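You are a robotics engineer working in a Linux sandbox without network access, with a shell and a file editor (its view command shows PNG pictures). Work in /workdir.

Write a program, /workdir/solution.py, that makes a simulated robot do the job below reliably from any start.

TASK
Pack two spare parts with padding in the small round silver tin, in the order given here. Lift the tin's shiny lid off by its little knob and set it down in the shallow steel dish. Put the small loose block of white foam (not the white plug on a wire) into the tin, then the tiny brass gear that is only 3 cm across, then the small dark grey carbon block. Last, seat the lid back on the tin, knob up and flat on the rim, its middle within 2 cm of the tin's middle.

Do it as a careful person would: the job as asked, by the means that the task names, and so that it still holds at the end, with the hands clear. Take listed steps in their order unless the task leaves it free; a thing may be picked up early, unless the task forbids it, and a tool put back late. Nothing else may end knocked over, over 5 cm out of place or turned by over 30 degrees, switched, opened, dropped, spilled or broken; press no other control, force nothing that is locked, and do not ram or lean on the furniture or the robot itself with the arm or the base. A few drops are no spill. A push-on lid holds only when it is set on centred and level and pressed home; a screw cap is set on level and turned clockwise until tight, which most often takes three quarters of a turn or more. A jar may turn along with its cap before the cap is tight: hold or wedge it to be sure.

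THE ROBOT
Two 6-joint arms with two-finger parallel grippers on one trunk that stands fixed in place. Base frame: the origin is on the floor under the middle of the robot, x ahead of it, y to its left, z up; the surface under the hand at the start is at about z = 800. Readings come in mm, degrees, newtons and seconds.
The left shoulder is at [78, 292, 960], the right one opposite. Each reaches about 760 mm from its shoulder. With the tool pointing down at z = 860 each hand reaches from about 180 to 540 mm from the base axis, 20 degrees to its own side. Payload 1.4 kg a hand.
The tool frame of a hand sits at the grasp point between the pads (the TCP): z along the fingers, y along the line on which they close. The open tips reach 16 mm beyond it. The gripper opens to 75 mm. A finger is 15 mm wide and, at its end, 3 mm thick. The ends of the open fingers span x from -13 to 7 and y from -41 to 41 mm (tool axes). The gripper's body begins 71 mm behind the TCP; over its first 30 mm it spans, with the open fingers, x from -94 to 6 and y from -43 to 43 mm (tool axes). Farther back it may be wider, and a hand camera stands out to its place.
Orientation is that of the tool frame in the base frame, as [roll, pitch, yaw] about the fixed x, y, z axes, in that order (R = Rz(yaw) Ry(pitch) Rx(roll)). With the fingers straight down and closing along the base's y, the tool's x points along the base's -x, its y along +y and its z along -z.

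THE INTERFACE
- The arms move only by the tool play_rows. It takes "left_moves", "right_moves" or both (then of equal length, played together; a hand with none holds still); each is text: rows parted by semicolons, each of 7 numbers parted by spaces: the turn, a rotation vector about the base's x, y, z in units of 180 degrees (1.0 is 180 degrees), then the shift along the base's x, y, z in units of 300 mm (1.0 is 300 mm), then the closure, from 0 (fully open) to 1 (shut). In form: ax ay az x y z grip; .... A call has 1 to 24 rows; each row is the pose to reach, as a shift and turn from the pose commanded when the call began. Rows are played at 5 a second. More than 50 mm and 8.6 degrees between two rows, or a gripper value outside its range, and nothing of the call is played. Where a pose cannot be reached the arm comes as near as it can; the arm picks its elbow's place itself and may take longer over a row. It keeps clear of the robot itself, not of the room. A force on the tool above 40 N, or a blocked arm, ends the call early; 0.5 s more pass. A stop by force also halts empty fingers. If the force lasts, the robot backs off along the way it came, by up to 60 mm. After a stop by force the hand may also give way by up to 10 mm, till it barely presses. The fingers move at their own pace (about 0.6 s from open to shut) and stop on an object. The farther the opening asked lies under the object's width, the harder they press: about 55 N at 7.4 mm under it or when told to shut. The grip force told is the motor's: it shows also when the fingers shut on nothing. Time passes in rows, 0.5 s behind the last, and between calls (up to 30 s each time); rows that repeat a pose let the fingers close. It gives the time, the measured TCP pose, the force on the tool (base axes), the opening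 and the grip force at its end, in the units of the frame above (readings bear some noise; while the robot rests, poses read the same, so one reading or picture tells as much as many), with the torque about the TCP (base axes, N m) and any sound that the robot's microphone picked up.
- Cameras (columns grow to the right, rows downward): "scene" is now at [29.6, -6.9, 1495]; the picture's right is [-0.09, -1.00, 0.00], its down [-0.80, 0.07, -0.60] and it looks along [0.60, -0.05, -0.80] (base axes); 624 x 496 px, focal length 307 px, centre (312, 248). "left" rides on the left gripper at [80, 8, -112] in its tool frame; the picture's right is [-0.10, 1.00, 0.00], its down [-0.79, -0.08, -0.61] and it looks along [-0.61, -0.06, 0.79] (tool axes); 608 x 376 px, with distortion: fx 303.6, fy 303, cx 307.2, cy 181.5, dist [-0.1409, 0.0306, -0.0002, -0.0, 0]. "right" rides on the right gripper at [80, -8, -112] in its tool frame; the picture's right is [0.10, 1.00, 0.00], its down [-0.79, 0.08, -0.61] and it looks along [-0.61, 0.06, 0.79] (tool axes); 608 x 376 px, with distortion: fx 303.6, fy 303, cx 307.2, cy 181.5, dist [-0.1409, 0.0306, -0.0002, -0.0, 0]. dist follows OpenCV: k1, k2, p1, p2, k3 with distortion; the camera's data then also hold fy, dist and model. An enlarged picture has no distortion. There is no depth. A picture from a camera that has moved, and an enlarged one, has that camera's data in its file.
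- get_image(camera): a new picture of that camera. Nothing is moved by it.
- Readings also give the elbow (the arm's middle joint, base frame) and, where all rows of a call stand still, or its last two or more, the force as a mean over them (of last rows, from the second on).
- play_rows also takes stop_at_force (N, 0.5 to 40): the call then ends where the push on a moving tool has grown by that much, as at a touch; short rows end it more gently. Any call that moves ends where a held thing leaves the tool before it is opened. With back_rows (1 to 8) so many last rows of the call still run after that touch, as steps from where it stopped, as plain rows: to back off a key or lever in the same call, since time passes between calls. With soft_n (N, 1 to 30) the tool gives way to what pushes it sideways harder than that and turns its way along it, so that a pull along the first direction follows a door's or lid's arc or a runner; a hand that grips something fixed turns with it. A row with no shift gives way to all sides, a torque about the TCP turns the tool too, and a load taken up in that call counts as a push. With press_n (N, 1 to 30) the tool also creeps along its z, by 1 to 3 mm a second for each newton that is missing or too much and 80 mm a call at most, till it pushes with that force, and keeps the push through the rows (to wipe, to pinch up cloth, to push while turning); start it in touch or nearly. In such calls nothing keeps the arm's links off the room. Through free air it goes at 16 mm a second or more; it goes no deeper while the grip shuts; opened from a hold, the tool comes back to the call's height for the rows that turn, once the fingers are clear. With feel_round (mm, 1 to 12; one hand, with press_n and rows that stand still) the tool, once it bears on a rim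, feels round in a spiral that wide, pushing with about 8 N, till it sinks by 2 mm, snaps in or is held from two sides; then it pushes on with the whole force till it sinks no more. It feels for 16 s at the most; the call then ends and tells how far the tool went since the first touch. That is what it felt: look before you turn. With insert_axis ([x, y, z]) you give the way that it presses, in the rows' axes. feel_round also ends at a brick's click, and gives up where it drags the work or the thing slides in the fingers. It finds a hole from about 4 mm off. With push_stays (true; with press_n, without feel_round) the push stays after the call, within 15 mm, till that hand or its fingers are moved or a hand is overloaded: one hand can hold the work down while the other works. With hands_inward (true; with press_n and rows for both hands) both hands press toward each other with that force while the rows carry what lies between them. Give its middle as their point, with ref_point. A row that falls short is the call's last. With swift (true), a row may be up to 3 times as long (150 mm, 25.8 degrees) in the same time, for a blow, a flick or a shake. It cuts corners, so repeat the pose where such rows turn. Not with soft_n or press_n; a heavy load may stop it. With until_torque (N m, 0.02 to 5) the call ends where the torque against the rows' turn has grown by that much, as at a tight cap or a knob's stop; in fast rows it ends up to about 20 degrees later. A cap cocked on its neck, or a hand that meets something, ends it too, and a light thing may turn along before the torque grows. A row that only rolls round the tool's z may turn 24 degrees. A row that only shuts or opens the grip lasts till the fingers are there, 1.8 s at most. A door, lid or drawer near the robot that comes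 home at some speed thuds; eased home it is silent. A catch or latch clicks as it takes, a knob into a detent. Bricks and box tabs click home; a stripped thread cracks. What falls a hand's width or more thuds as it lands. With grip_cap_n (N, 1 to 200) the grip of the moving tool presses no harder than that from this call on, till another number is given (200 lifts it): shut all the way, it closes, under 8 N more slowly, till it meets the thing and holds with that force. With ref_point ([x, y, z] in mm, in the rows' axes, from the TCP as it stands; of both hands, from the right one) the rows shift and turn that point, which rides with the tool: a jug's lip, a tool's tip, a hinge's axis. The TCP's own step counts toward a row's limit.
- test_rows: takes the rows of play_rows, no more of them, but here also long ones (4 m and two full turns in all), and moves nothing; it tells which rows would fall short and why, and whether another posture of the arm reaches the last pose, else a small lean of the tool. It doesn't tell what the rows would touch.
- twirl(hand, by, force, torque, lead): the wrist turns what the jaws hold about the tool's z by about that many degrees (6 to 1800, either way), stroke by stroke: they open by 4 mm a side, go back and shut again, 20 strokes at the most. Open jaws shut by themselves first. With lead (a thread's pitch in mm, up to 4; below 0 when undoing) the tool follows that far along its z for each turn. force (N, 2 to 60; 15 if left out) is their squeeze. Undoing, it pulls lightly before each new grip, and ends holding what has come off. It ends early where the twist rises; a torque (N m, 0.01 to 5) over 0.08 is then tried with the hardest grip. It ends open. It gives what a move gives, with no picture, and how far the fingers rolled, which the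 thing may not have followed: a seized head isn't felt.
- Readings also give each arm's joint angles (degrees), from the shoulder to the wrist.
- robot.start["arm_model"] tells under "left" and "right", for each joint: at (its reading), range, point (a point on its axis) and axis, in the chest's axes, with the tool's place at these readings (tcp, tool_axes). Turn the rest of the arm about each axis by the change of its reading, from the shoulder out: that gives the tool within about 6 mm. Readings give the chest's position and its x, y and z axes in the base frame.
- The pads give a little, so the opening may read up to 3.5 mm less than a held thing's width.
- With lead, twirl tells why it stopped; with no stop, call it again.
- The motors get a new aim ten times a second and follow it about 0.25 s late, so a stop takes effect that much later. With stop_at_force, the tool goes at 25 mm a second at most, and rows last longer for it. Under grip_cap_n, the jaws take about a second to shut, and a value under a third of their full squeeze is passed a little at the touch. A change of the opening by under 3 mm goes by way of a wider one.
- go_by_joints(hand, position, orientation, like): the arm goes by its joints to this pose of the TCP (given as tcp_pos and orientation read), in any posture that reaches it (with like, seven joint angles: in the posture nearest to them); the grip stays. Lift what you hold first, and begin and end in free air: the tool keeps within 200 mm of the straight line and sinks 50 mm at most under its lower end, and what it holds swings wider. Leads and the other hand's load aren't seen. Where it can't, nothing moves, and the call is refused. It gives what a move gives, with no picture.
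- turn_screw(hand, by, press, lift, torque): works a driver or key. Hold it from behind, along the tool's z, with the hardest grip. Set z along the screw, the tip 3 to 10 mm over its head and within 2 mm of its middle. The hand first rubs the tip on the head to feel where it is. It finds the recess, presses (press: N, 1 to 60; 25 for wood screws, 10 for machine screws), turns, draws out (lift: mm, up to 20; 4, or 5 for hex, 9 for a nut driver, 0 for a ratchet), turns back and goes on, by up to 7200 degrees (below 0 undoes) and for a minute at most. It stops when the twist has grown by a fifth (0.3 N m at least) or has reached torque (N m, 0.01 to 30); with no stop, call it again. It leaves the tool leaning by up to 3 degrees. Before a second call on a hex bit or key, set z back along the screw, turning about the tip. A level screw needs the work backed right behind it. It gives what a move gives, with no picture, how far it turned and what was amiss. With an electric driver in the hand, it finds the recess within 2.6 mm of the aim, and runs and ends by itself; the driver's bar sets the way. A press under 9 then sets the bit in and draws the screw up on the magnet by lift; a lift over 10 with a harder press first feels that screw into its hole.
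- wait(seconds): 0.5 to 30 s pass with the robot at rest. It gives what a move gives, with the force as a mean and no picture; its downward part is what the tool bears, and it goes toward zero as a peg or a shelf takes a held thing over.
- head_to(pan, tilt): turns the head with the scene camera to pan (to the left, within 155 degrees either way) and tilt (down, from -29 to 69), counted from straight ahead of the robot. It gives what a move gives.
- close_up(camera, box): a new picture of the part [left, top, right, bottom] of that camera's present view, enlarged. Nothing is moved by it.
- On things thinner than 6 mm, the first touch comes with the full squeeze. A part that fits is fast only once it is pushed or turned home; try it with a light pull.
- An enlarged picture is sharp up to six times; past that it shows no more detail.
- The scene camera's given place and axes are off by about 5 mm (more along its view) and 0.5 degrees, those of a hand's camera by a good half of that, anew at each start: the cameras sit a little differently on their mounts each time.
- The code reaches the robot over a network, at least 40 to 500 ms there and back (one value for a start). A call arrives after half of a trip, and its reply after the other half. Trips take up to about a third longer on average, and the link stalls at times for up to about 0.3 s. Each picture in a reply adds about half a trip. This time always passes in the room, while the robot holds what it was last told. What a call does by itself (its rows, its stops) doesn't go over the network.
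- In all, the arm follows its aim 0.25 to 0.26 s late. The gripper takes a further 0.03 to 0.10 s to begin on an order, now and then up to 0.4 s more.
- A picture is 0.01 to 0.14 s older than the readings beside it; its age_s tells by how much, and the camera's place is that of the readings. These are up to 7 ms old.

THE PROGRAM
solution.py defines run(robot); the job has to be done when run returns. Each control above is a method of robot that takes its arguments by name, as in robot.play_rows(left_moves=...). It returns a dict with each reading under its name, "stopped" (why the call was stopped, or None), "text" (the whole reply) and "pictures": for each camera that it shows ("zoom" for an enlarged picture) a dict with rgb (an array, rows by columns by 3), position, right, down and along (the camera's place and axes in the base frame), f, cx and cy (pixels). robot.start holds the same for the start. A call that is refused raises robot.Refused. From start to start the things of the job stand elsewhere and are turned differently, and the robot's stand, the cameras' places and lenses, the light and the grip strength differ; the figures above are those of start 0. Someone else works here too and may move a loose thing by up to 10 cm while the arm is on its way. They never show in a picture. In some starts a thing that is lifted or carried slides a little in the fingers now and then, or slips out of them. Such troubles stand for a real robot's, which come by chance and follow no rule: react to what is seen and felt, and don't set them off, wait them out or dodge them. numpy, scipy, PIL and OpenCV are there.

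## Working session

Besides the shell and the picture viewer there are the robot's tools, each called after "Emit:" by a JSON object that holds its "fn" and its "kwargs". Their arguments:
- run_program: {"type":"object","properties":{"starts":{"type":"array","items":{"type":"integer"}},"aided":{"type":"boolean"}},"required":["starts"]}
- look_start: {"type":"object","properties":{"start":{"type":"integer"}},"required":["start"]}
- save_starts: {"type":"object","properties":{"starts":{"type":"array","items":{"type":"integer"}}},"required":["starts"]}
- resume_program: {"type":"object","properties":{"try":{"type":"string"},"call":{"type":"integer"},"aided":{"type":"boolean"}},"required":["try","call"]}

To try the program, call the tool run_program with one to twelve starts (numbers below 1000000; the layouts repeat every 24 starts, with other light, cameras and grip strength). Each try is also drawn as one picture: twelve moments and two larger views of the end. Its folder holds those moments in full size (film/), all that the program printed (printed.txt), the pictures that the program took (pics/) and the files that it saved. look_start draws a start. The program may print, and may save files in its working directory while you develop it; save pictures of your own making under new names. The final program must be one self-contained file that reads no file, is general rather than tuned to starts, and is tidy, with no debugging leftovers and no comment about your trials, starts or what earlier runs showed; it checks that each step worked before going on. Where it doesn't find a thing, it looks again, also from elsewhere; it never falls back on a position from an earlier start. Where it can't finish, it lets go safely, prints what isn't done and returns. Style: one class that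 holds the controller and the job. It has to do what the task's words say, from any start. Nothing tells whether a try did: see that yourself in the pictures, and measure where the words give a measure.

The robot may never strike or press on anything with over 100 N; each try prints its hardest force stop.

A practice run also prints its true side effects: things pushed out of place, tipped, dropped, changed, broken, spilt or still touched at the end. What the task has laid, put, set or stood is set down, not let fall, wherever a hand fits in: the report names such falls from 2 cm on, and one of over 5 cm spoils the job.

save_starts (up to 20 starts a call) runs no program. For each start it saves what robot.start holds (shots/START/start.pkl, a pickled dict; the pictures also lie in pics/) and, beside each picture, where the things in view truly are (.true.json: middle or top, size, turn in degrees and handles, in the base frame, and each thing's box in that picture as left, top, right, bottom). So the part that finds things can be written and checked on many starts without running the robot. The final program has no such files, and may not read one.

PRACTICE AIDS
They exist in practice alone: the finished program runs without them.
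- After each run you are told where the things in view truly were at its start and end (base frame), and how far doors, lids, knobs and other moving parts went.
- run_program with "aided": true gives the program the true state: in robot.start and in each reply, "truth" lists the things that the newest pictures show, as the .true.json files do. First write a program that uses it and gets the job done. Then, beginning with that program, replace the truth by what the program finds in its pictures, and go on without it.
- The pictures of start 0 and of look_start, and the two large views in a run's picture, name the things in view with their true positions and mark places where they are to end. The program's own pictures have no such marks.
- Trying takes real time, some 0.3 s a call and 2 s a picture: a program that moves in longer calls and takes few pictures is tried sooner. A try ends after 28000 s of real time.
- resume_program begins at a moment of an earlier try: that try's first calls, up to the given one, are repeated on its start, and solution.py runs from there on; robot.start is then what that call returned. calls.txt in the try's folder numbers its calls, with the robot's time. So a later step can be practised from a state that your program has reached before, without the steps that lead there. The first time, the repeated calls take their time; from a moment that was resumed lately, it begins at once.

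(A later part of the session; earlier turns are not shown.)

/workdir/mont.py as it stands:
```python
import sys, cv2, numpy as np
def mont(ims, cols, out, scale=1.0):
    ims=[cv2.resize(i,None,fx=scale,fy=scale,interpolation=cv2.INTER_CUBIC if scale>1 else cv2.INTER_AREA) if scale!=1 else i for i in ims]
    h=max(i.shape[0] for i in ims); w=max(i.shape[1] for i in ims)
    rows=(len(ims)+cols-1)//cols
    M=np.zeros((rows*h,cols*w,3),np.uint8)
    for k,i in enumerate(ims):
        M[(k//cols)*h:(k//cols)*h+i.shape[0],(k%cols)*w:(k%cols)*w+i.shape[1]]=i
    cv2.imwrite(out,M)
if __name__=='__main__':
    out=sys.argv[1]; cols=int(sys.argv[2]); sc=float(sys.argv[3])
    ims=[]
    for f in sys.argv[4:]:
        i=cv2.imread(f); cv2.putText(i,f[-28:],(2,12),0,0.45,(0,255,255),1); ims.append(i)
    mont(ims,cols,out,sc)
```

View /workdir/v/a.png

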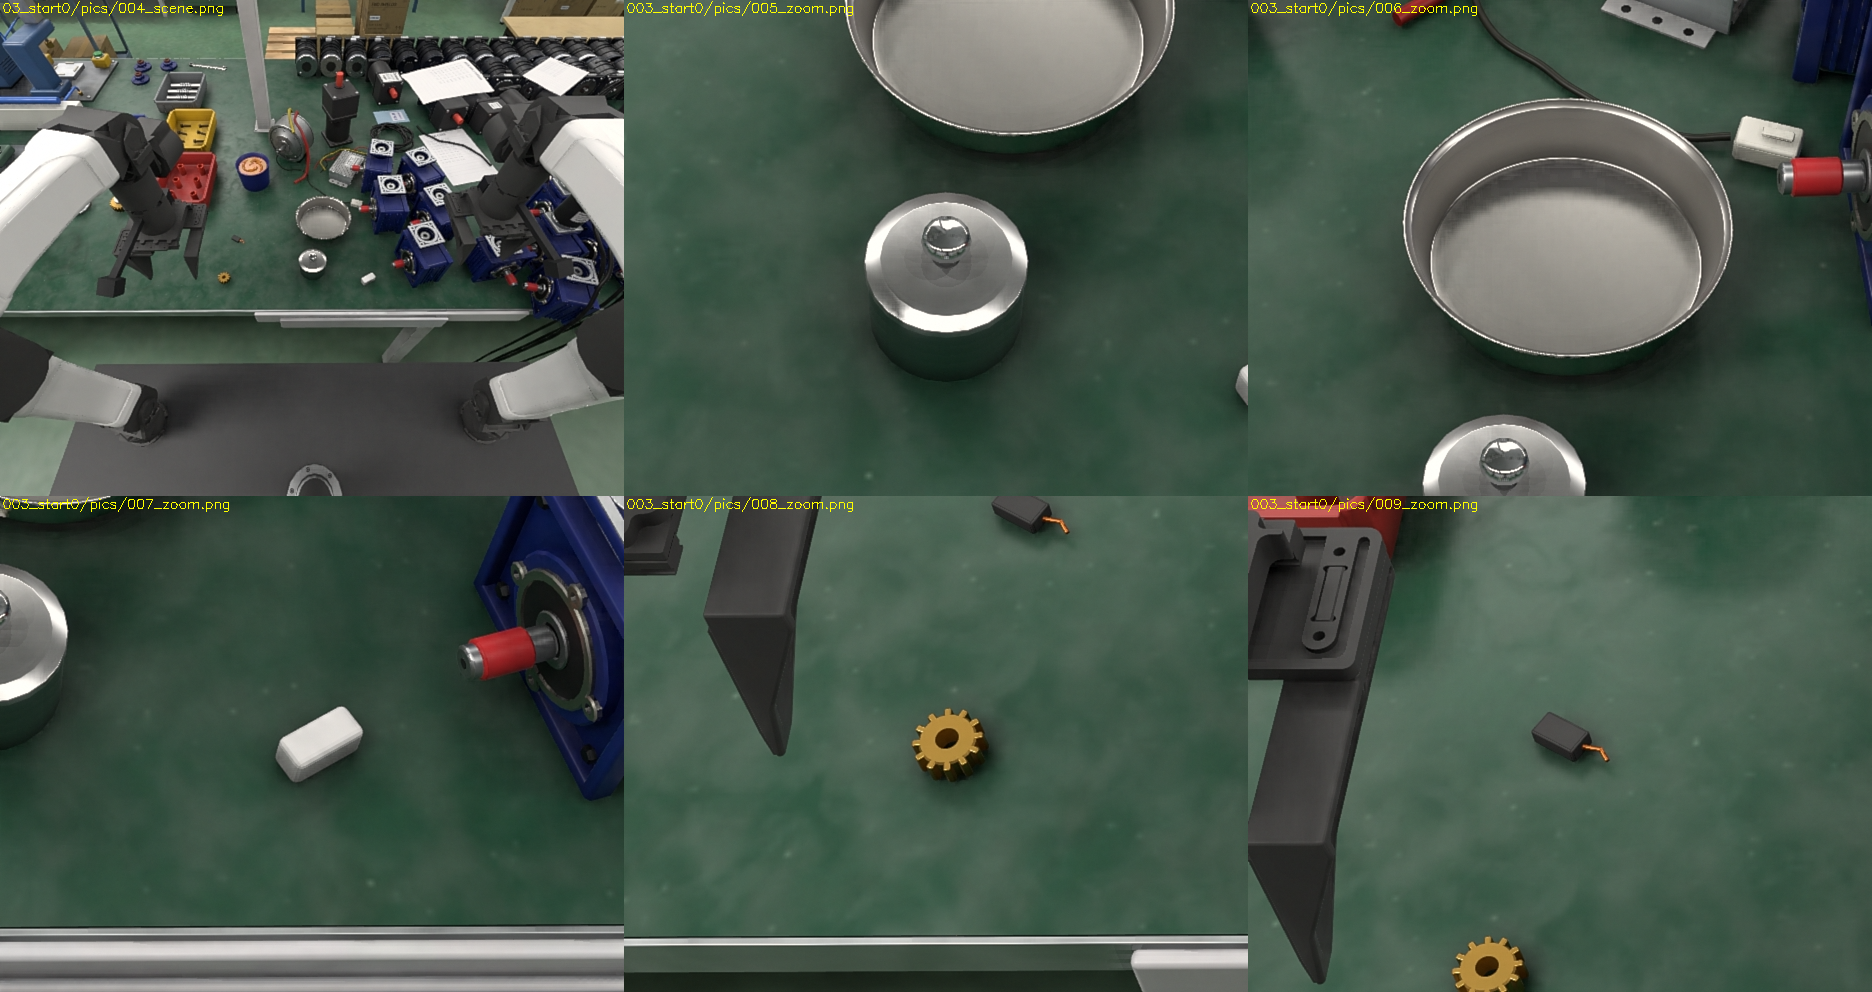

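View /workdir/v/b.png

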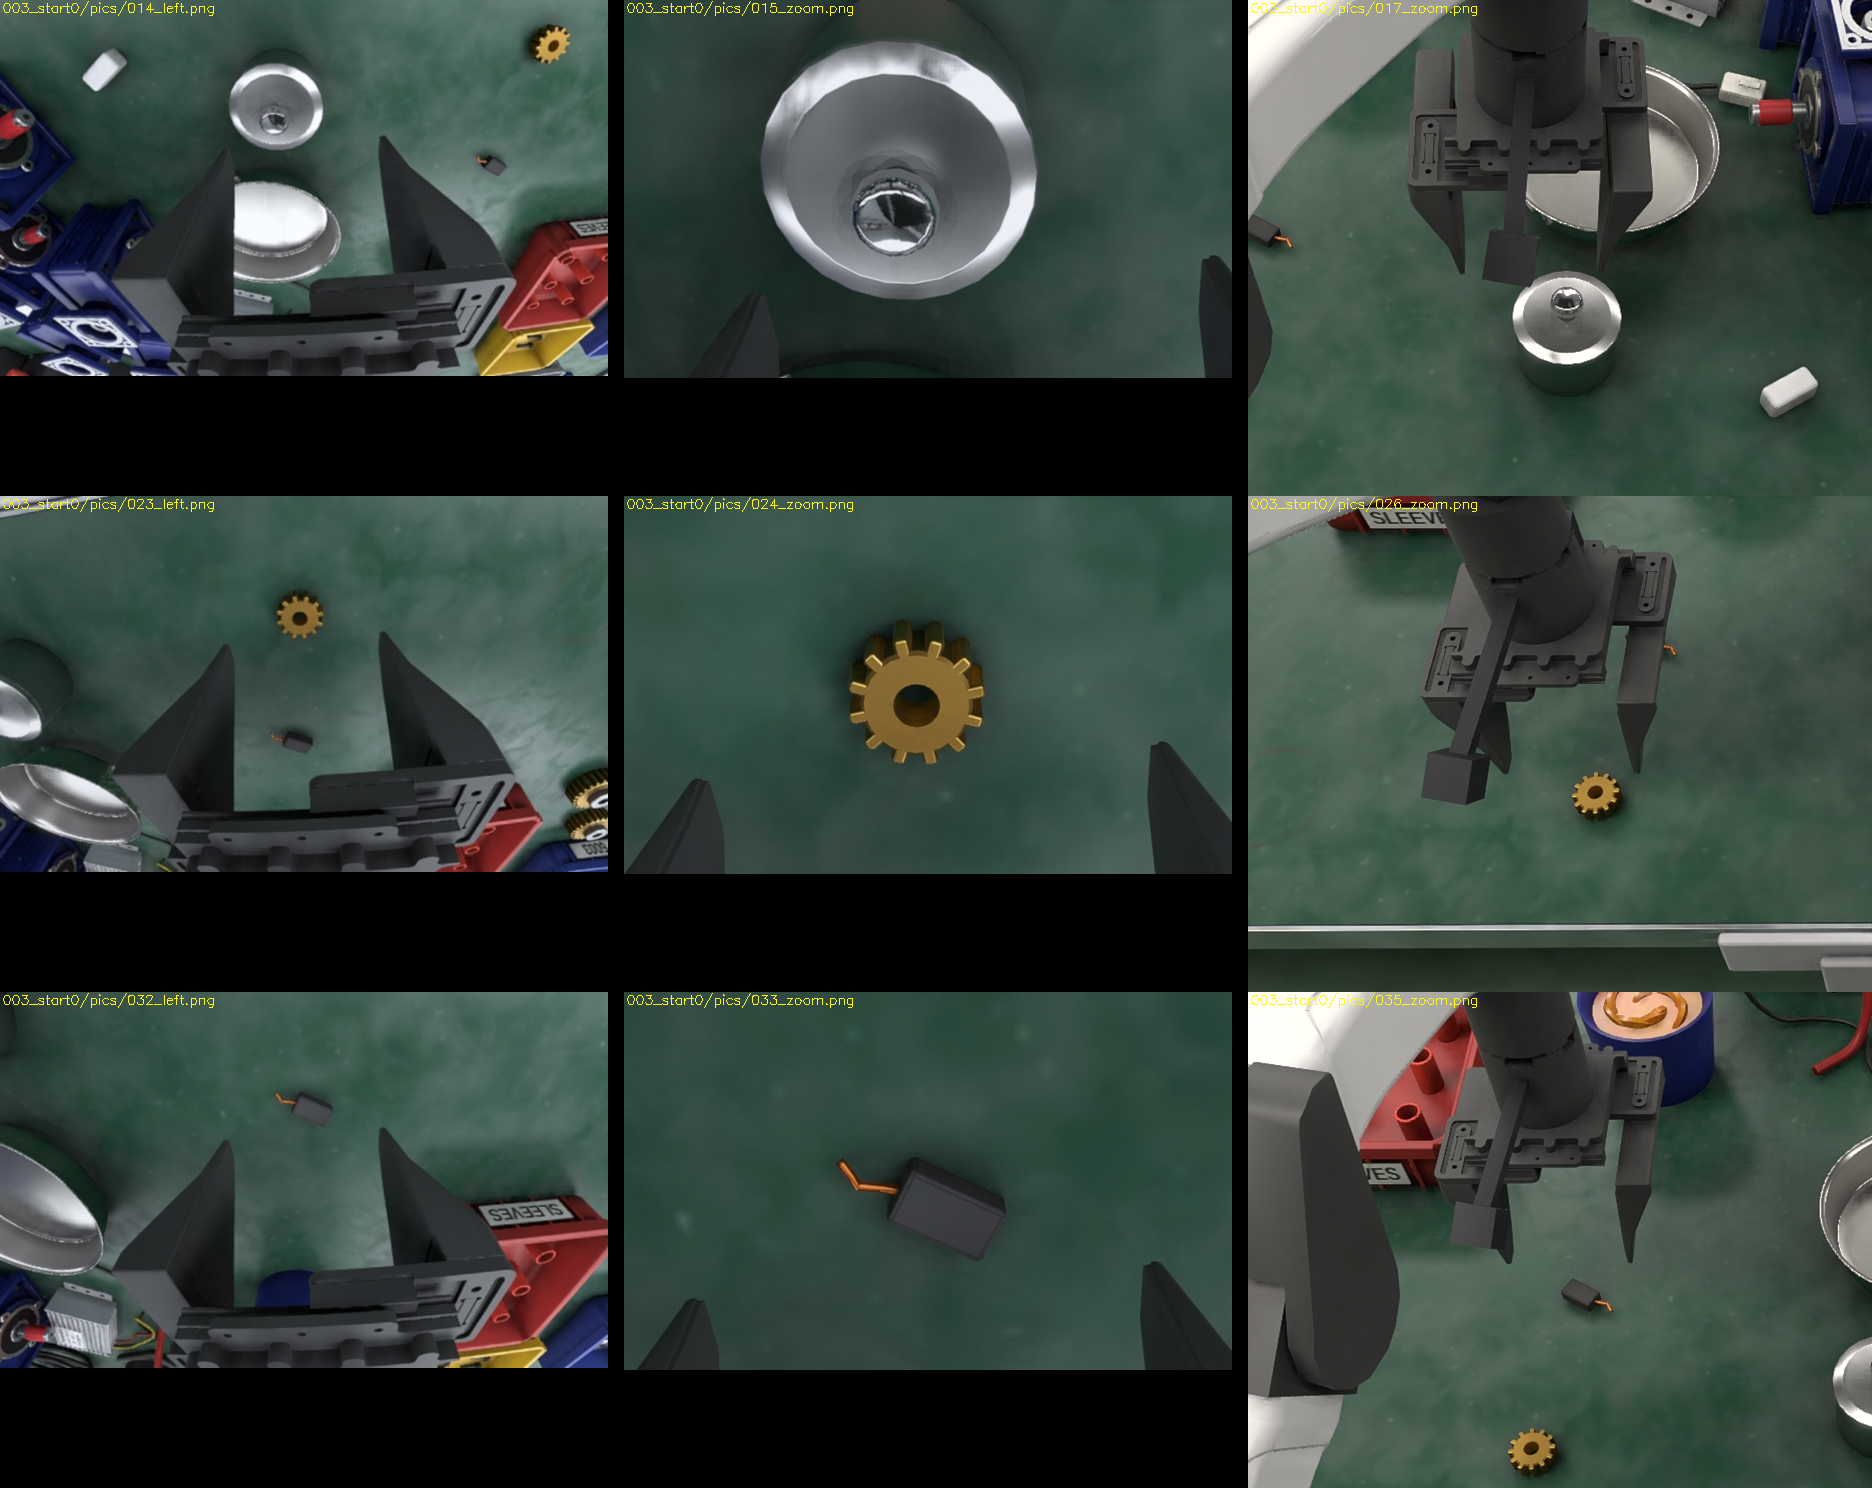

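```bash
cd /workdir; cat > kin.py <<'E'
import numpy as np, pickle
from scipy.spatial.transform import Rotation as Rot
from scipy.optimize import least_squares
def rv(v): return Rot.from_rotvec(v,degrees=True).as_matrix()
class Arm:
    def __init__(s,m,chest):
        k=[0,1,3,4,5,6]; s.k=k
        s.at=np.array(m['at'])[k]; s.rng=np.array(m['range'])[k]; s.pt=np.array(m['point'])[k]+chest
        s.ax=np.array(m['axis'])[k]; s.ax/=np.linalg.norm(s.ax,axis=1)[:,None]
        s.tcp=np.array(m['tcp'])+chest; s.R=np.array(m['tool_axes']).T
    def fk(s,q):
        R=np.eye(3); t=np.zeros(3)
        for a,p,d in zip(s.ax,s.pt,q-s.at):
            r=rv(a*d); t=t+R@(p-r@p); R=R@r
        return R@s.tcp+t, R@s.R
    def ik(s,p,R,q0=None,m=0):
        def f(q):
            a,b=s.fk(q); return np.r_[a-p,5*Rot.from_matrix(b@R.T).as_rotvec(degrees=True)]
        q0=np.array([0,30,90,50,90,0.]) if q0 is None else q0
        r=least_squares(f,q0,bounds=(s.rng[:,0]+m,s.rng[:,1]-m))
        return r.x,np.linalg.norm(r.fun)
DOWN=np.diag([-1.,1,-1])
def ori(az,tilt,roll):
    return rv([0,0,az])@rv([0,-tilt,0])@rv([0,0,roll])@DOWN
if __name__=='__main__':
    st=pickle.load(open('shots/0/start.pkl','rb'))
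    A=Arm(st['arm_model']['right'],np.array(st['chest position']))
    for roll in (0,45,90,110):
      print('roll',roll)
      for z in (815,860,900,940,980):
        row=[]
        for tilt in (0,10,20,30,40):
            lo,hi=300,800
            for i in range(8):
                r=(lo+hi)/2
                q,e=A.ik(np.array([60+r,-300,z]),ori(0,tilt,roll),m=2)
                if e<0.5: lo=r; qq=q
                else: hi=r
            row.append((tilt,int(lo),qq[1:4].round().astype(int).tolist()))
        print(z,row)
E
python3 kin.py
```

```text
roll 0
815 [(0, 483, [79, 15, 86]), (10, 524, [77, 18, 75]), (20, 567, [77, 18, 65]), (30, 610, [78, 19, 53]), (40, 651, [79, 21, 40])]
860 [(0, 469, [68, 26, 86]), (10, 512, [70, 21, 79]), (20, 557, [74, 14, 72]), (30, 600, [72, 20, 58]), (40, 643, [74, 20, 46])]
900 [(0, 450, [59, 35, 86]), (10, 499, [65, 22, 83]), (20, 544, [68, 16, 75]), (30, 589, [69, 18, 63]), (40, 633, [73, 14, 53])]
940 [(0, 419, [47, 47, 86]), (10, 479, [58, 27, 86]), (20, 526, [62, 20, 78]), (30, 573, [65, 16, 69]), (40, 620, [68, 14, 58])]
980 [(0, 374, [35, 59, 86]), (10, 450, [47, 37, 86]), (20, 505, [56, 21, 83]), (30, 553, [61, 14, 75]), (40, 600, [60, 20, 60])]
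roll 45
815 [(0, 495, [79, 15, 86]), (10, 536, [76, 20, 74]), (20, 579, [77, 20, 63]), (30, 622, [80, 17, 54]), (40, 661, [80, 22, 39])]
860 [(0, 481, [68, 26, 86]), (10, 526, [74, 14, 82]), (20, 569, [73, 18, 70]), (30, 612, [73, 21, 57]), (40, 655, [78, 14, 48])]
900 [(0, 462, [59, 35, 86]), (10, 512, [68, 17, 85]), (20, 555, [66, 21, 72]), (30, 600, [68, 21, 61]), (40, 645, [74, 14, 52])]
940 [(0, 430, [47, 47, 86]), (10, 493, [59, 25, 86]), (20, 540, [63, 18, 79]), (30, 587, [67, 14, 69]), (40, 632, [69, 14, 57])]
980 [(0, 385, [35, 59, 86]), (10, 464, [48, 36, 86]), (20, 518, [57, 21, 83]), (30, 567, [62, 14, 74]), (40, 614, [63, 17, 60])]
roll 90
815 [(0, 524, [76, 20, 84]), (10, 567, [78, 17, 75]), (20, 610, [81, 14, 65]), (30, 649, [79, 21, 50]), (40, 686, [83, 20, 38])]
860 [(0, 510, [67, 28, 85]), (10, 557, [75, 14, 82]), (20, 600, [75, 16, 69]), (30, 641, [74, 22, 54]), (40, 680, [77, 21, 42])]
900 [(0, 491, [58, 36, 86]), (10, 544, [67, 19, 83]), (20, 589, [71, 15, 74]), (30, 632, [70, 20, 60]), (40, 673, [73, 19, 47])]
940 [(0, 462, [48, 46, 86]), (10, 526, [60, 24, 86]), (20, 573, [65, 16, 78]), (30, 618, [66, 19, 65]), (40, 661, [69, 20, 52])]
980 [(0, 415, [34, 60, 86]), (10, 497, [49, 35, 86]), (20, 553, [60, 16, 83]), (30, 600, [62, 18, 70]), (40, 645, [63, 21, 56])]
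roll 110
815 [(0, 540, [77, 19, 84]), (10, 583, [79, 16, 75]), (20, 624, [78, 21, 61]), (30, 665, [84, 14, 52]), (40, 698, [83, 22, 35])]
860 [(0, 526, [68, 27, 85]), (10, 573, [75, 14, 81]), (20, 616, [75, 16, 68]), (30, 657, [76, 18, 55]), (40, 694, [79, 20, 42])]
900 [(0, 507, [59, 36, 86]), (10, 559, [67, 21, 82]), (20, 604, [69, 19, 72]), (30, 647, [72, 19, 59]), (40, 686, [74, 21, 46])]
940 [(0, 477, [48, 46, 86]), (10, 542, [60, 24, 86]), (20, 589, [64, 21, 76]), (30, 633, [66, 21, 63]), (40, 676, [73, 14, 54])]
980 [(0, 430, [34, 60, 86]), (10, 514, [50, 34, 86]), (20, 571, [62, 14, 84]), (30, 618, [65, 14, 72]), (40, 661, [64, 21, 55])]
```

```bash
cd /workdir; cat > lib1.py <<'E'
import numpy as np, pickle, cv2
from scipy.spatial.transform import Rotation as Rot
DOWN=np.diag([-1.,1,-1])
def rv(v): return Rot.from_rotvec(v,degrees=True).as_matrix()
def vr(R): return Rot.from_matrix(R).as_rotvec(degrees=True)
SH={'left':np.array([60,300.]),'right':np.array([60,-300.])}
def ori(h,p,tilt,roll=0):
    d=np.array(p[:2])-SH[h]; az=np.degrees(np.arctan2(d[1],d[0]))
    return rv([0,0,az])@rv([0,-tilt,0])@rv([0,0,roll])@DOWN
class B:
    def __init__(s,robot):
        s.r=robot; s.last=robot.start; s.log=[]; s.g={'left':0.,'right':0.}
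        s.cmd={h:s.pose(h) for h in s.g}
    def rec(s,tag,rep):
        s.last={**s.last,**rep}; s.log.append((tag,dict(s.last,pictures=rep.get('pictures',{})))); return rep
    def pose(s,h):
        return np.array(s.last[h+'_tcp_pos'],float), Rot.from_euler('xyz',s.last[h+'_orientation'],degrees=True).as_matrix()
    def go(s,h,p,R=None,g=None,step=40,hold=0,tag='',**k):
        p0,R0=s.cmd[h]; R=R0 if R is None else R; p=np.array(p,float)
        d=p-p0; w=vr(R@R0.T)
        if g is not None: s.g[h]=g
        n=int(max(1,np.ceil(np.linalg.norm(d)/step),np.ceil(np.linalg.norm(w)/8)))
        rows=[np.r_[w/180*i/n,d/300*i/n,s.g[h]] for i in range(1,n+1)]
        rows+= [rows[-1]]*hold
        rep=s.r.play_rows(**{h+'_moves':';'.join(' '.join(f'{x:.5f}' for x in r) for r in rows)},**k)
        s.rec(tag or 'go',rep)
        a,b=s.pose(h); s.cmd[h]=(p,R)
        extra=[l for l in rep['text'].split('\n') if not l.startswith(('time','left_','right_','chest','head'))]
        print(tag,h,'p',p.round(1),'err',(a-p).round(1),vr(b@R.T).round(1),'F',rep[h+'_wrist_force'],rep[h+'_opening'],rep[h+'_finger_force'],'t',rep['time'],rep['stopped'],extra)
        if rep['stopped'] or 'out of reach' in rep['text']: s.cmd[h]=(a,b)
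        return rep
    def rel(s,h,d,**k): return s.go(h,s.cmd[h][0]+d,**k)
    def img(s,c,tag=''): return s.rec(tag or 'img',s.r.get_image(camera=c))
    def zoom(s,c,box,tag=''): return s.rec(tag or 'zoom',s.r.close_up(camera=c,box=[int(b) for b in box]))
    def save(s): pickle.dump((s.r.start,s.log),open('log.pkl','wb'))
def proj(p,X):
    d=np.array(X,float)-p['position']; z=d@p['along']
    x,y=d@p['right']/z,d@p['down']/z
    if 'dist' in p:
        r2=x*x+y*y; k=1+p['dist'][0]*r2+p['dist'][1]*r2*r2; x*=k;y*=k
    return np.array([p['cx']+p['f']*x,p['cy']+p.get('fy',p['f'])*y])
E
cat lib1.py > solution.py; cat >> solution.py <<'E'
def run(robot):
    b=B(robot)
    b.go('right',[305,-300,1020])
    p=np.array([480,150,1080.])
    b.go('left',[400,190,1030],ori('left',p,40))
    b.rec('head',robot.head_to(pan=10,tilt=45))
    sc=b.img('scene')['pictures']['scene']
    v=p-sc['position']; v/=np.linalg.norm(v)
    z=np.array([0,0,1.])-v*v[2]; z/=np.linalg.norm(z)
    R=np.c_[v,np.cross(z,v),z]
    b.go('left',p,R)
    def shot(tag):
        u=proj(sc,b.pose('left')[0]-b.pose('left')[1][:,2]*25); b.zoom('scene',[u[0]-52,u[1]-41,u[0]+52,u[1]+41],tag)
    shot('open')
    b.go('left',p,R,g=0.6,hold=3); shot('half')
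    b.go('left',p,R,g=1,hold=3); shot('shut')
    b.go('left',p,R@rv([0,0,-90])); shot('side')
    b.go('left',p,R,g=0)
    p=np.array([400,190,1000.]); b.go('left',p,ori('left',p,20))
    p=np.array([420,100,900.]); b.go('left',p,ori('left',p,20))
    b.rel('left',[0,0,0],hold=2)
    for d in ([0,0,-2],)*4+([0,0,2],)*4+([2,0,0],)*4+([-2,0,0],)*4+([0,2,0],)*3+([0,-2,0],)*3+([0,0,-20],[0,0,-20],[0,0,-10]):
        b.rel('left',d)
    b.rel('left',[0,0,0],hold=2)
    for g in (0.2,0.4,0.6,0.8,0.9,1,0): b.rel('left',[0,0,0],g=g)
    for i in range(6):
        b.rel('left',[0,0,-8],stop_at_force=8,tag='touch')
        if b.last['stopped']: break
    b.rel('left',[0,0,0],hold=2)
    b.rel('left',[0,0,-4]); b.rel('left',[0,0,-4])
    b.img('left')
    b.rel('left',[0,0,40])
    b.save()
E
```

```text
(no output)
```

Emit:
{"fn": "run_program", "kwargs": {"starts": [0], "aided": true}}

```text
start 0: the program ran to its end; ended at 59 s after 60 calls; force stops 0; side effects: none; picture: runs/004_start0/film.png
truly, at the start (base frame, mm): plug middle [410.0, 0.0, 853.0], turned -180.0 degrees; steel parts dish middle [550.0, -30.0, 821.0], turned 180.0 degrees; foam piece middle [375.0, -139.0, 809.0]; dross tin middle [410.0, 0.0, 820.0], turned -180.0 degrees; brass pinion middle [381.0, 223.0, 806.0], turned 38.0 degrees; carbon brush middle [499.0, 203.0, 804.0], turned -120.0 degrees; worm gearbox middle [417.0, -269.0, 859.0], turned -164.0 degrees; output shaft middle [396.0, -212.0, 850.0], turned to -0.0 degrees (shut -2.0, open 2.0); worm gearbox middle [413.0, -453.0, 859.0], turned -80.0 degrees; output shaft middle [414.0, -457.0, 850.0], turned to 0.0 degrees (shut -2.0, open 2.0); output shaft middle [332.0, -511.0, 850.0], turned to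 -0.0 degrees (shut -2.0, open 2.0); output shaft middle [519.0, -276.0, 850.0], turned to -0.0 degrees (shut -2.0, open 2.0); worm gearbox middle [541.0, -333.0, 859.0], turned -162.0 degrees; worm gearbox middle [321.0, -571.0, 859.0], turned 166.0 degrees; worm gearbox middle [575.0, -207.0, 859.0], turned -178.0 degrees; output shaft middle [569.0, -146.0, 850.0], turned to -0.0 degrees (shut -2.0, open 2.0)
truly, at the end (base frame, mm): plug middle [410.0, 0.0, 853.0], turned -180.0 degrees; steel parts dish middle [550.0, -30.0, 821.0], turned 180.0 degrees; foam piece middle [375.0, -139.0, 809.0]; dross tin middle [410.0, 0.0, 820.0], turned -180.0 degrees; brass pinion middle [381.0, 223.0, 806.0], turned 38.0 degrees; carbon brush middle [499.0, 203.0, 804.0], turned -120.0 degrees; worm gearbox middle [417.0, -269.0, 859.0], turned -164.0 degrees; output shaft middle [396.0, -212.0, 850.0], turned to -0.0 degrees (shut -2.0, open 2.0); worm gearbox middle [413.0, -453.0, 859.0], turned -80.0 degrees; output shaft middle [414.0, -457.0, 850.0], turned to 0.0 degrees (shut -2.0, open 2.0); output shaft middle [332.0, -511.0, 850.0], turned to -0.0 degrees (shut -2.0, open 2.0); output shaft middle [519.0, -276.0, 850.0], turned to -0.0 degrees (shut -2.0, open 2.0); worm gearbox middle [541.0, -333.0, 859.0], turned -162.0 degrees; output shaft middle [569.0, -146.0, 850.0], turned to -0.0 degrees (shut -2.0, open 2.0); worm gearbox middle [321.0, -571.0, 859.0], turned 166.0 degrees; grease tub middle [724.0, 176.0, 838.0], turned -180.0 degrees
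truly, parts that move: output shaft turns from -2 (shut) to 2 (open) degrees: -0 at the start, -0 to -0 on the way, -0 at the end; output shaft turns from -2 (shut) to 2 (open) degrees: 0 at the start, 0 to 0 on the way, 0 at the end; output shaft turns from -2 (shut) to 2 (open) degrees: -0 at the start, -0 to -0 on the way, -0 at the end; output shaft turns from -2 (shut) to 2 (open) degrees: -0 at the start, -0 to -0 on the way, -0 at the end; output shaft turns from -2 (shut) to 2 (open) degrees: -0 at the start, -0 to -0 on the way, -0 at the end
4.9 None ["left joints allow a turn about the tool's z of: [120.0, -120.0]"]
 left p [420. 100. 850.] err [ 3.1 -0.5  7.3] [-0.6 -0.9  0.3] F [0.7, 0.4, 0.7] 15.1 0.0 t 46.0 None ["left joints allow a turn about the tool's z of: [120.0, -120.0]"]
 left p [420. 100. 850.] err [ 3.  -0.5  7.3] [-0.6 -0.9  0.3] F [-0.7, 0.4, 2.0] 8.0 0.1 t 47.0 None ["left joints allow a turn about the tool's z of: [120.0, -120.0]"]
 left p [420. 100. 850.] err [ 3.  -0.5  7.2] [-0.6 -0.9  0.3] F [-0.8, 0.8, 1.0] 0.2 42.5 t 48.1 None ["left joints allow a turn about the tool's z of: [120.0, -120.0]"]
 left p [420. 100. 850.] err [ 3.  -0.5  7.2] [-0.6 -0.9  0.3] F [-1.4, 0.3, 1.2] 75.0 0.0 t 49.4 None ["left joints allow a turn about the tool's z of: [120.0, -120.0]"]
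touch left p [420. 100. 842.] err [ 3.5 -0.7  9.9] [-0.6 -0.9  0.3] F [0.5, 0.3, 1.4] 75.0 0.1 t 50.4 None ["left joints allow a turn about the tool's z of: [120.0, -120.0]"]
touch left p [420. 100. 834.] err [ 3.2 -1.   9.3] [-0.6 -0.8  0.3] F [-0.2, -0.5, 1.6] 75.0 0.1 t 51.3 None ["left joints allow a turn about the tool's z of: [120.0, -120.0]"]
touch left p [420. 100. 826.] err [ 3.2 -0.7  8.5] [-0.6 -0.8  0.3] F [-1.9, 1.3, 2.4] 75.0 0.0 t 52.3 None ["left joints allow a turn about the tool's z of: [120.0, -120.0]"]
touch left p [420. 100. 818.] err [ 2.6 -0.6  8.3] [-0.5 -0.7  0.3] F [-2.8, 2.1, 2.0] 75.0 0.1 t 53.3 None ["left joints allow a turn about the tool's z of: [120.0, -120.0]"]
touch left p [420. 100. 810.] err [ 3.9 -0.4  9. ] [-0.6 -0.8  0.4] F [1.3, -1.7, 4.7] 74.9 0.1 t 54.3 None ["left joints allow a turn about the tool's z of: [120.0, -120.0]"]
touch left p [420. 100. 802.] err [ 3.3 -1.2 16.5] [-0.6 -0.8  0.3] F [0.6, 0.2, 7.1] 74.9 0.1 t 55.3 None ["left joints allow a turn about the tool's z of: [120.0, -120.0]"]
 left p [420. 100. 802.] err [ 3.4 -1.1 16.5] [-0.6 -0.8  0.3] F [0.7, -0.3, 7.4] 74.9 0.0 t 56.5 None ["left joints allow a turn about the tool's z of: [120.0, -120.0]"]
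 left p [420. 100. 798.] err [ 3.6 -0.7 20.2] [-0.6 -0.8  0.3] F [-1.7, 2.4, 8.7] 74.9 0.0 t 57.4 None ["left joints allow a turn about the tool's z of: [120.0, -120.0]"]
 left p [420. 100. 794.] err [ 3.7 -0.7 23.8] [-0.6 -0.8  0.4] F [-1.7, 1.4, 11.5] 74.9 0.0 t 58.2 None ["left joints allow a turn about the tool's z of: [120.0, -120.0]"]
 left p [420. 100. 834.] err [ -7.6   5.6 -10.4] [0.8 1.8 0.4] F [-0.5, 0.3, -3.7] 75.0 0.0 t 59.4 None ["left joints allow a turn about the tool's z of: [120.0, -120.0]"]
```

```bash
cd /workdir; sed "s/\[\"[a-z]* joints allow[^\"]*\"\]//" runs/004_start0/printed.txt | head -42; P=runs/004_start0/pics;  python3 mont.py v/a.png 2 1.4 $P/*zoom.png
```

```text
 right p [ 305. -300. 1020.] err [-0.8 -0.4 -2.7] [-0.1  0.4  0. ] F [-1.9, -1.2, -2.4] 74.8 0.0 t 1.5 None 
 left p [ 400.  190. 1030.] err [-0.5 -0.7 -0.5] [0.5 0.6 0.1] F [1.6, -1.0, 0.4] 75.0 0.0 t 3.3 None 
 left p [ 480.  150. 1080.] err [-23.9  12.8 -12.2] [ 0.6 29.7 -8.3] F [-0.4, 2.2, 1.8] 75.0 0.0 t 7.6 None ['left hand out of reach, approached as far as the arm can: row 10 (row 10: joint 4 at its end (1 is at the shoulder); short by 7.0 mm and 7.0 degrees)', "left joints allow a turn about the tool's z of: [10.0, -40.0]"]
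 left p [ 480.  150. 1080.] err [-23.5  13.3 -12.3] [ 0.6 29.6 -8.2] F [-1.4, 1.5, 0.6] 30.1 0.0 t 9.2 None ['left hand out of reach, approached as far as the arm can: row 1 (row 1: joint 4 at its end (1 is at the shoulder); short by 6.0 mm and 8.0 degrees)', "left joints allow a turn about the tool's z of: [10.0, -40.0]"]
 left p [ 480.  150. 1080.] err [-23.5  13.  -12.3] [ 0.6 29.6 -8.2] F [-1.0, 0.8, -0.4] 0.0 41.1 t 10.3 None ['left hand out of reach, approached as far as the arm can: row 1 (row 1: joint 4 at its end (1 is at the shoulder); short by 7.0 mm and 8.0 degrees)', "left joints allow a turn about the tool's z of: [10.0, -40.0]"]
 left p [ 480.  150. 1080.] err [-21.4  10.8 -12. ] [73.3 35.3 41. ] F [2.4, -3.6, -3.0] 0.0 40.7 t 11.4 None ['left hand out of reach, approached as far as the arm can: row 1 (row 1: joint 4 at its end (1 is at the shoulder); short by 2.0 mm and 4.0 degrees)', "left joints allow a turn about the tool's z of: [20.0, -40.0]"]
 left p [ 480.  150. 1080.] err [-21.5  11.1 -11.2] [ -1.7  28.8 -10.5] F [-1.1, -0.2, -1.4] 75.0 0.1 t 13.1 None ['left hand out of reach, approached as far as the arm can: row 1 (row 1: joint 4 at its end (1 is at the shoulder); short by 6.0 mm and 8.0 degrees)', "left joints allow a turn about the tool's z of: [20.0, -40.0]"]
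 left p [ 400.  190. 1000.] err [-1.2 -0.4  4.7] [-0.1 -0.7  0.7] F [-4.3, 0.4, -0.8] 75.0 0.0 t 16.1 None 
 left p [420. 100. 900.] err [2.1 0.9 7.4] [-0.6 -0.8  1. ] F [0.3, 1.6, 1.0] 75.0 0.0 t 17.6 None 
 left p [420. 100. 900.] err [1.9 0.6 7.2] [-0.6 -0.7  0.9] F [-1.2, 0.9, 0.9] 75.0 0.1 t 18.9 None 
 left p [420. 100. 898.] err [3.3 0.1 7. ] [-0.6 -0.8  0.9] F [-5.2, 4.1, -0.7] 75.0 0.1 t 19.9 None 
 left p [420. 100. 896.] err [ 3.8 -0.2  8.5] [-0.7 -0.9  0.9] F [-0.3, 0.6, 1.0] 75.0 0.1 t 20.7 None 
 left p [420. 100. 894.] err [3.4 0.1 9.1] [-0.7 -0.9  0.9] F [0.2, -0.7, 1.1] 75.0 0.0 t 21.6 None 
 left p [420. 100. 892.] err [ 3.2 -0.2  9.4] [-0.7 -0.9  0.9] F [-0.4, -0.3, 2.3] 75.0 0.0 t 22.5 None 
 left p [420. 100. 894.] err [ 3.2 -0.2  7.6] [-0.7 -0.9  0.9] F [0.0, 0.5, 1.4] 75.0 0.0 t 23.4 None 
 left p [420. 100. 896.] err [3.3 0.  5.5] [-0.7 -0.9  0.9] F [-2.0, 2.3, -0.5] 75.0 0.0 t 24.2 None 
 left p [420. 100. 898.] err [2.3 0.9 3.6] [-0.5 -0.6  0.9] F [-2.2, 1.7, -1.0] 75.0 0.1 t 25.1 None 
 left p [420. 100. 900.] err [1.2 1.2 1.5] [-0.4 -0.3  0.8] F [-2.6, 0.9, -2.1] 75.0 0.0 t 26.0 None 
 left p [422. 100. 900.] err [0.8 0.6 4.3] [-0.5 -0.6  0.8] F [-3.6, 2.6, -1.6] 75.0 0.1 t 26.8 None 
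 left p [424. 100. 900.] err [0.3 0.7 5.1] [-0.6 -0.7  0.8] F [-4.5, 3.2, -1.9] 75.0 0.0 t 27.7 None 
 left p [426. 100. 900.] err [0.1 0.3 5.8] [-0.6 -0.7  0.8] F [-4.1, 2.6, -1.4] 75.0 0.1 t 28.6 None 
 left p [428. 100. 900.] err [ 0.6 -0.6  4.7] [-0.5 -0.7  0.8] F [-4.5, 2.8, -0.7] 75.0 0.2 t 29.4 None 
 left p [426. 100. 900.] err [ 2.4 -0.9  4.9] [-0.5 -0.7  0.7] F [0.4, -0.1, -0.1] 75.0 0.1 t 30.3 None 
 left p [424. 100. 900.] err [ 4.2 -1.1  4.9] [-0.5 -0.7  0.7] F [1.3, -1.1, 1.2] 75.0 0.0 t 31.1 None 
 left p [422. 100. 900.] err [2.9 0.3 1.8] [-0.2 -0.1  0.6] F [3.1, -1.1, 0.7] 75.0 0.0 t 32.0 None 
 left p [420. 100. 900.] err [2.6 0.6 0.1] [-0.   0.1  0.6] F [4.6, -1.6, 0.9] 75.0 0.0 t 32.9 None 
 left p [420. 102. 900.] err [ 2.4 -0.3  0.6] [-0.   0.1  0.6] F [5.1, -2.7, 0.6] 75.0 0.1 t 33.7 None 
 left p [420. 104. 900.] err [ 1.4 -0.5  0.4] [0.  0.2 0.7] F [4.0, -3.7, 0.5] 75.0 0.0 t 34.6 None 
 left p [420. 106. 900.] err [ 0.2 -1.1  0.2] [0.  0.2 0.6] F [3.0, -2.6, -1.8] 75.0 0.1 t 35.5 None 
 left p [420. 104. 900.] err [ 0.1  0.6 -0.1] [0.  0.2 0.6] F [0.7, -1.2, 0.5] 75.0 0.1 t 36.4 None 
 left p [420. 102. 900.] err [-0.4  1.5 -0.1] [0.  0.2 0.5] F [0.3, 1.2, -1.5] 75.0 0.0 t 37.2 None 
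 left p [420. 100. 900.] err [-0.8  2.8 -0.2] [0.1 0.2 0.5] F [-2.2, 1.6, -1.1] 75.0 0.1 t 38.1 None 
 left p [420. 100. 880.] err [ 4.6 -0.2 10.9] [-0.8 -1.3  0.4] F [1.6, 0.4, 2.5] 75.0 0.0 t 39.0 None 
 left p [420. 100. 860.] err [3.4 0.3 8. ] [-0.6 -0.9  0.4] F [1.0, 0.6, 2.9] 75.0 0.1 t 39.8 None 
 left p [420. 100. 850.] err [ 3.3 -0.1  8.5] [-0.5 -1.   0.5] F [1.1, 0.4, 2.7] 75.0 0.0 t 40.7 None 
 left p [420. 100. 850.] err [ 3.3 -0.1  8.5] [-0.6 -0.9  0.4] F [0.6, 0.9, 1.8] 75.0 0.0 t 42.0 None 
 left p [420. 100. 850.] err [ 3.  -0.4  8.2] [-0.5 -1.   0.4] F [-0.3, 0.4, 1.4] 59.7 0.1 t 42.8 None 
 left p [420. 100. 850.] err [ 3.  -0.1  8.2] [-0.5 -1.   0.4] F [-0.4, 0.4, 1.4] 45.0 0.1 t 43.9 None 
 left p [420. 100. 850.] err [ 2.7 -0.2  7.6] [-0.5 -0.9  0.4] F [-1.3, 0.6, 1.3] 30.1 0.0 t 44.9 None 
 left p [420. 100. 850.] err [ 3.1 -0.5  7.3] [-0.6 -0.9  0.3] F [0.7, 0.4, 0.7] 15.1 0.0 t 46.0 None 
 left p [420. 100. 850.] err [ 3.  -0.5  7.3] [-0.6 -0.9  0.3] F [-0.7, 0.4, 2.0] 8.0 0.1 t 47.0 None 
 left p [420. 100. 850.] err [ 3.  -0.5  7.2] [-0.6 -0.9  0.3] F [-0.8, 0.8, 1.0] 0.2 42.5 t 48.1 None 
```

View /workdir/v/a.png

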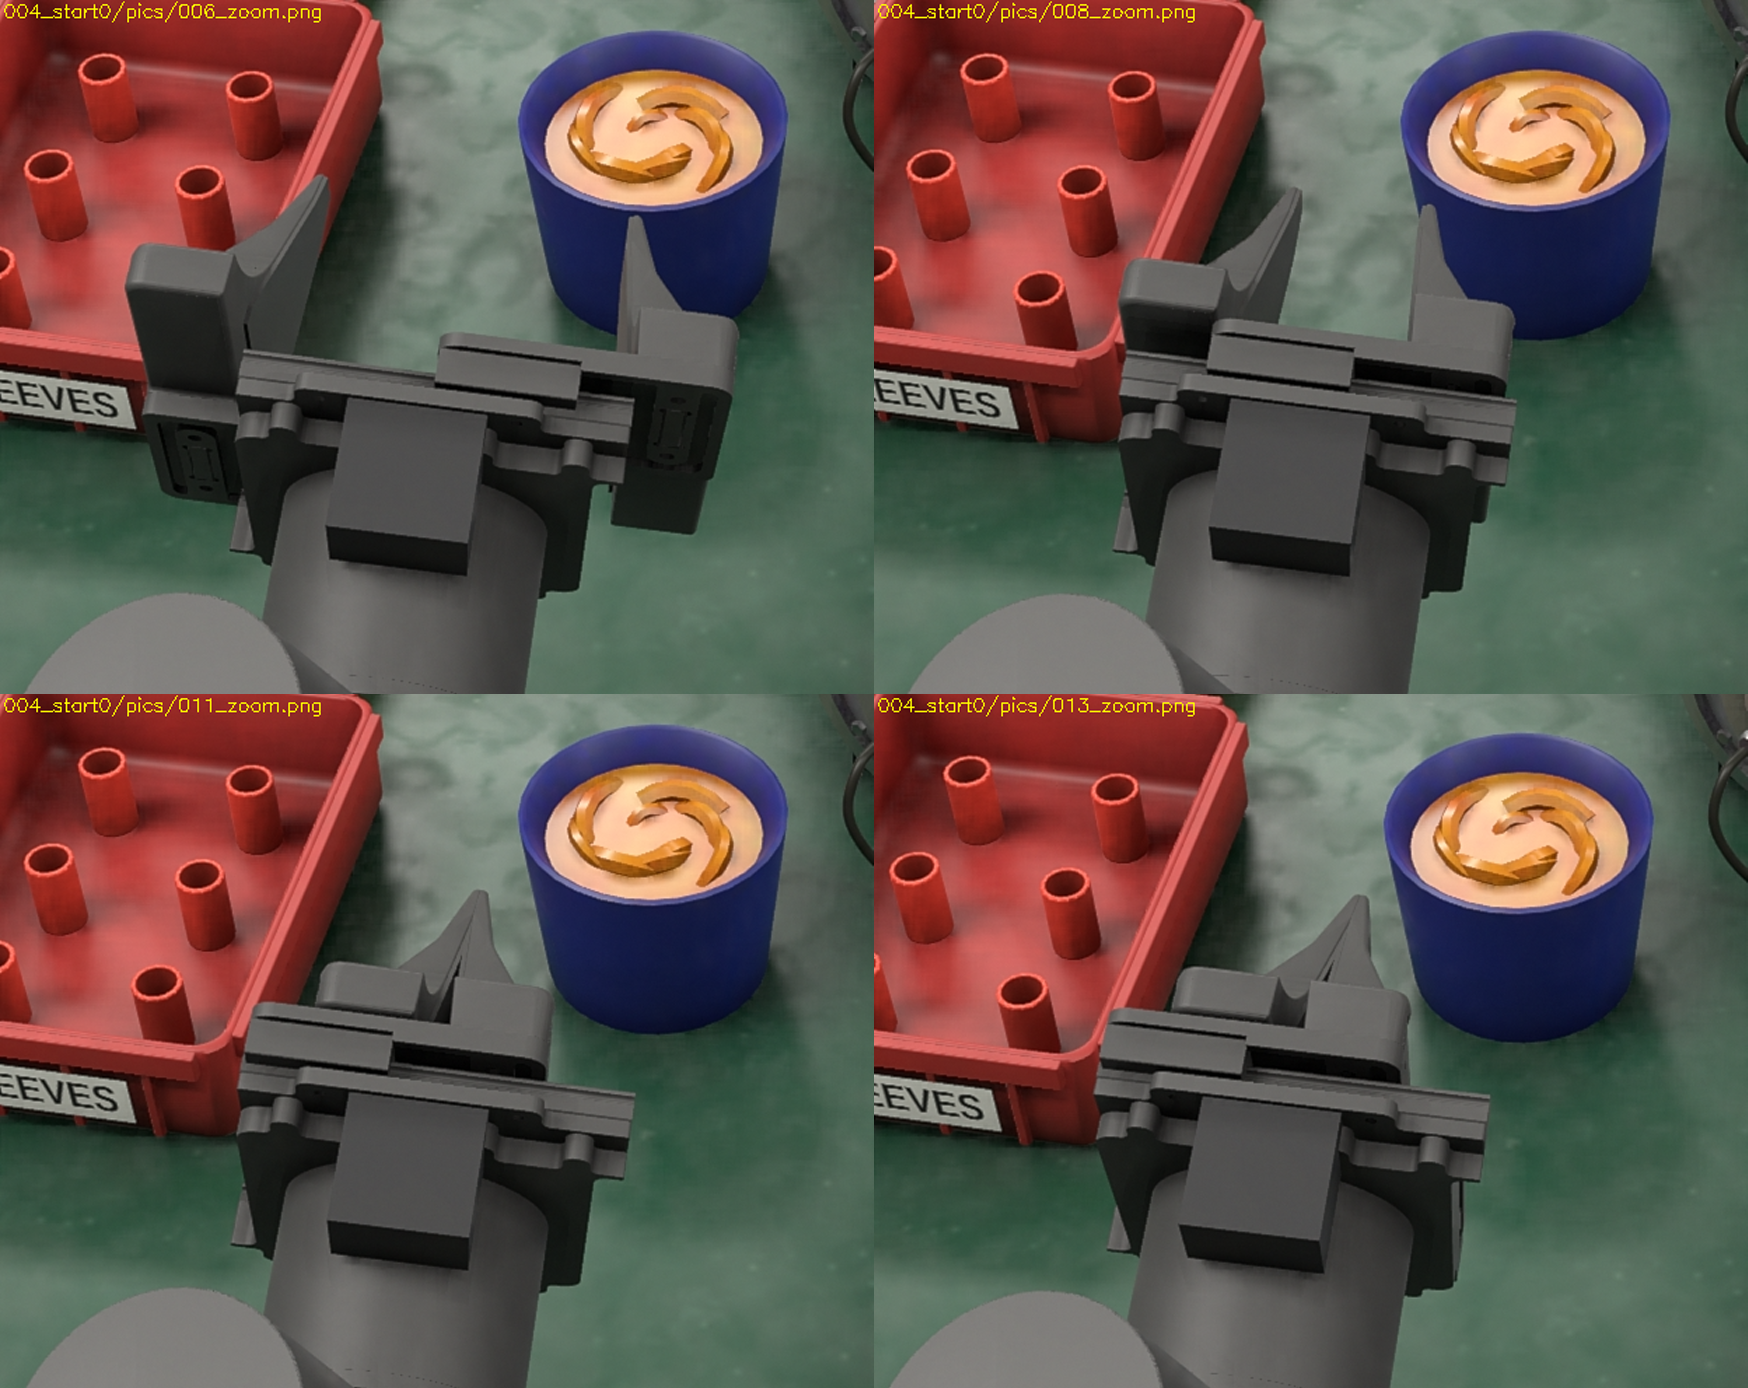

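```bash
cd /workdir; ls runs/004_start0/film; python3 - <<'E'
import pickle, numpy as np
from scipy.spatial.transform import Rotation as Rot
st,log=pickle.load(open('runs/004_start0/log.pkl','rb'))
for t,r in log[:14]:
    print(t,r['left_tcp_pos'],r['left_orientation'],r['left_joint angles'],Rot.from_euler('xyz',r['left_orientation'],degrees=True).as_matrix().T.round(2).tolist())
E
```

```text
00_0s.png
01_5s.png
02_10s.png
03_16s.png
04_22s.png
05_27s.png
06_37s.png
07_43s.png
08_48s.png
09_53s.png
10_59s.png
11_59s.png
go [278.1, 186.3, 1031.1] [179.8, 0.2, 179.9] [23.6, 3.9, 0.0, 88.9, 87.1, 90.2, 23.5] [[-1.0, 0.0, -0.0], [0.0, 1.0, 0.0], [0.0, 0.0, -1.0]]
go [399.5, 189.3, 1029.5] [179.7, 39.3, 160.3] [17.8, -7.0, 0.0, 105.9, 41.8, 89.2, -1.4] [[-0.73, 0.26, -0.63], [0.33, 0.94, 0.0], [0.6, -0.21, -0.77]]
head [400.0, 189.9, 1029.6] [179.8, 39.4, 160.5] [17.7, -7.1, 0.0, 106.1, 41.6, 89.0, -1.4] [[-0.73, 0.26, -0.63], [0.33, 0.94, 0.0], [0.6, -0.21, -0.77]]
img [400.0, 189.9, 1029.6] [179.8, 39.4, 160.5] [17.7, -7.1, 0.0, 106.1, 41.6, 89.0, -1.4] [[-0.73, 0.26, -0.63], [0.33, 0.94, 0.0], [0.6, -0.21, -0.77]]
go [456.1, 162.8, 1067.8] [20.9, 70.4, 26.5] [34.7, 5.6, 0.0, 148.6, -87.4, 126.9, -21.6] [[0.3, 0.15, -0.94], [-0.12, 0.99, 0.12], [0.95, 0.07, 0.31]]
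open [456.1, 162.8, 1067.8] [20.9, 70.4, 26.5] [34.7, 5.6, 0.0, 148.6, -87.4, 126.9, -21.6] [[0.3, 0.15, -0.94], [-0.12, 0.99, 0.12], [0.95, 0.07, 0.31]]
go [456.5, 163.3, 1067.7] [20.7, 70.3, 26.4] [34.6, 5.8, 0.0, 148.6, -87.6, 126.8, -21.6] [[0.3, 0.15, -0.94], [-0.12, 0.99, 0.12], [0.95, 0.07, 0.32]]
half [456.5, 163.3, 1067.7] [20.7, 70.3, 26.4] [34.6, 5.8, 0.0, 148.6, -87.6, 126.8, -21.6] [[0.3, 0.15, -0.94], [-0.12, 0.99, 0.12], [0.95, 0.07, 0.32]]
go [456.5, 163.0, 1067.7] [20.7, 70.3, 26.4] [34.7, 5.8, 0.0, 148.6, -87.5, 126.8, -21.6] [[0.3, 0.15, -0.94], [-0.12, 0.99, 0.12], [0.95, 0.07, 0.32]]
shut [456.5, 163.0, 1067.7] [20.7, 70.3, 26.4] [34.7, 5.8, 0.0, 148.6, -87.5, 126.8, -21.6] [[0.3, 0.15, -0.94], [-0.12, 0.99, 0.12], [0.95, 0.07, 0.32]]
go [458.6, 160.8, 1068.0] [12.6, 70.9, 17.1] [34.0, 5.8, 0.0, 148.6, -87.6, 125.5, -18.3] [[0.31, 0.1, -0.94], [-0.09, 0.99, 0.07], [0.95, 0.06, 0.32]]
side [458.6, 160.8, 1068.0] [12.6, 70.9, 17.1] [34.0, 5.8, 0.0, 148.6, -87.6, 125.5, -18.3] [[0.31, 0.1, -0.94], [-0.09, 0.99, 0.07], [0.95, 0.06, 0.32]]
go [458.5, 161.1, 1068.8] [12.3, 70.8, 16.9] [34.0, 5.9, 0.0, 148.6, -87.8, 125.5, -18.3] [[0.31, 0.1, -0.94], [-0.09, 0.99, 0.07], [0.94, 0.06, 0.32]]
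go [398.8, 189.6, 1004.7] [179.9, 20.7, 162.7] [18.1, 9.1, 0.0, 89.2, 61.1, 90.3, 0.7] [[-0.89, 0.28, -0.35], [0.3, 0.95, 0.0], [0.34, -0.1, -0.94]]
```

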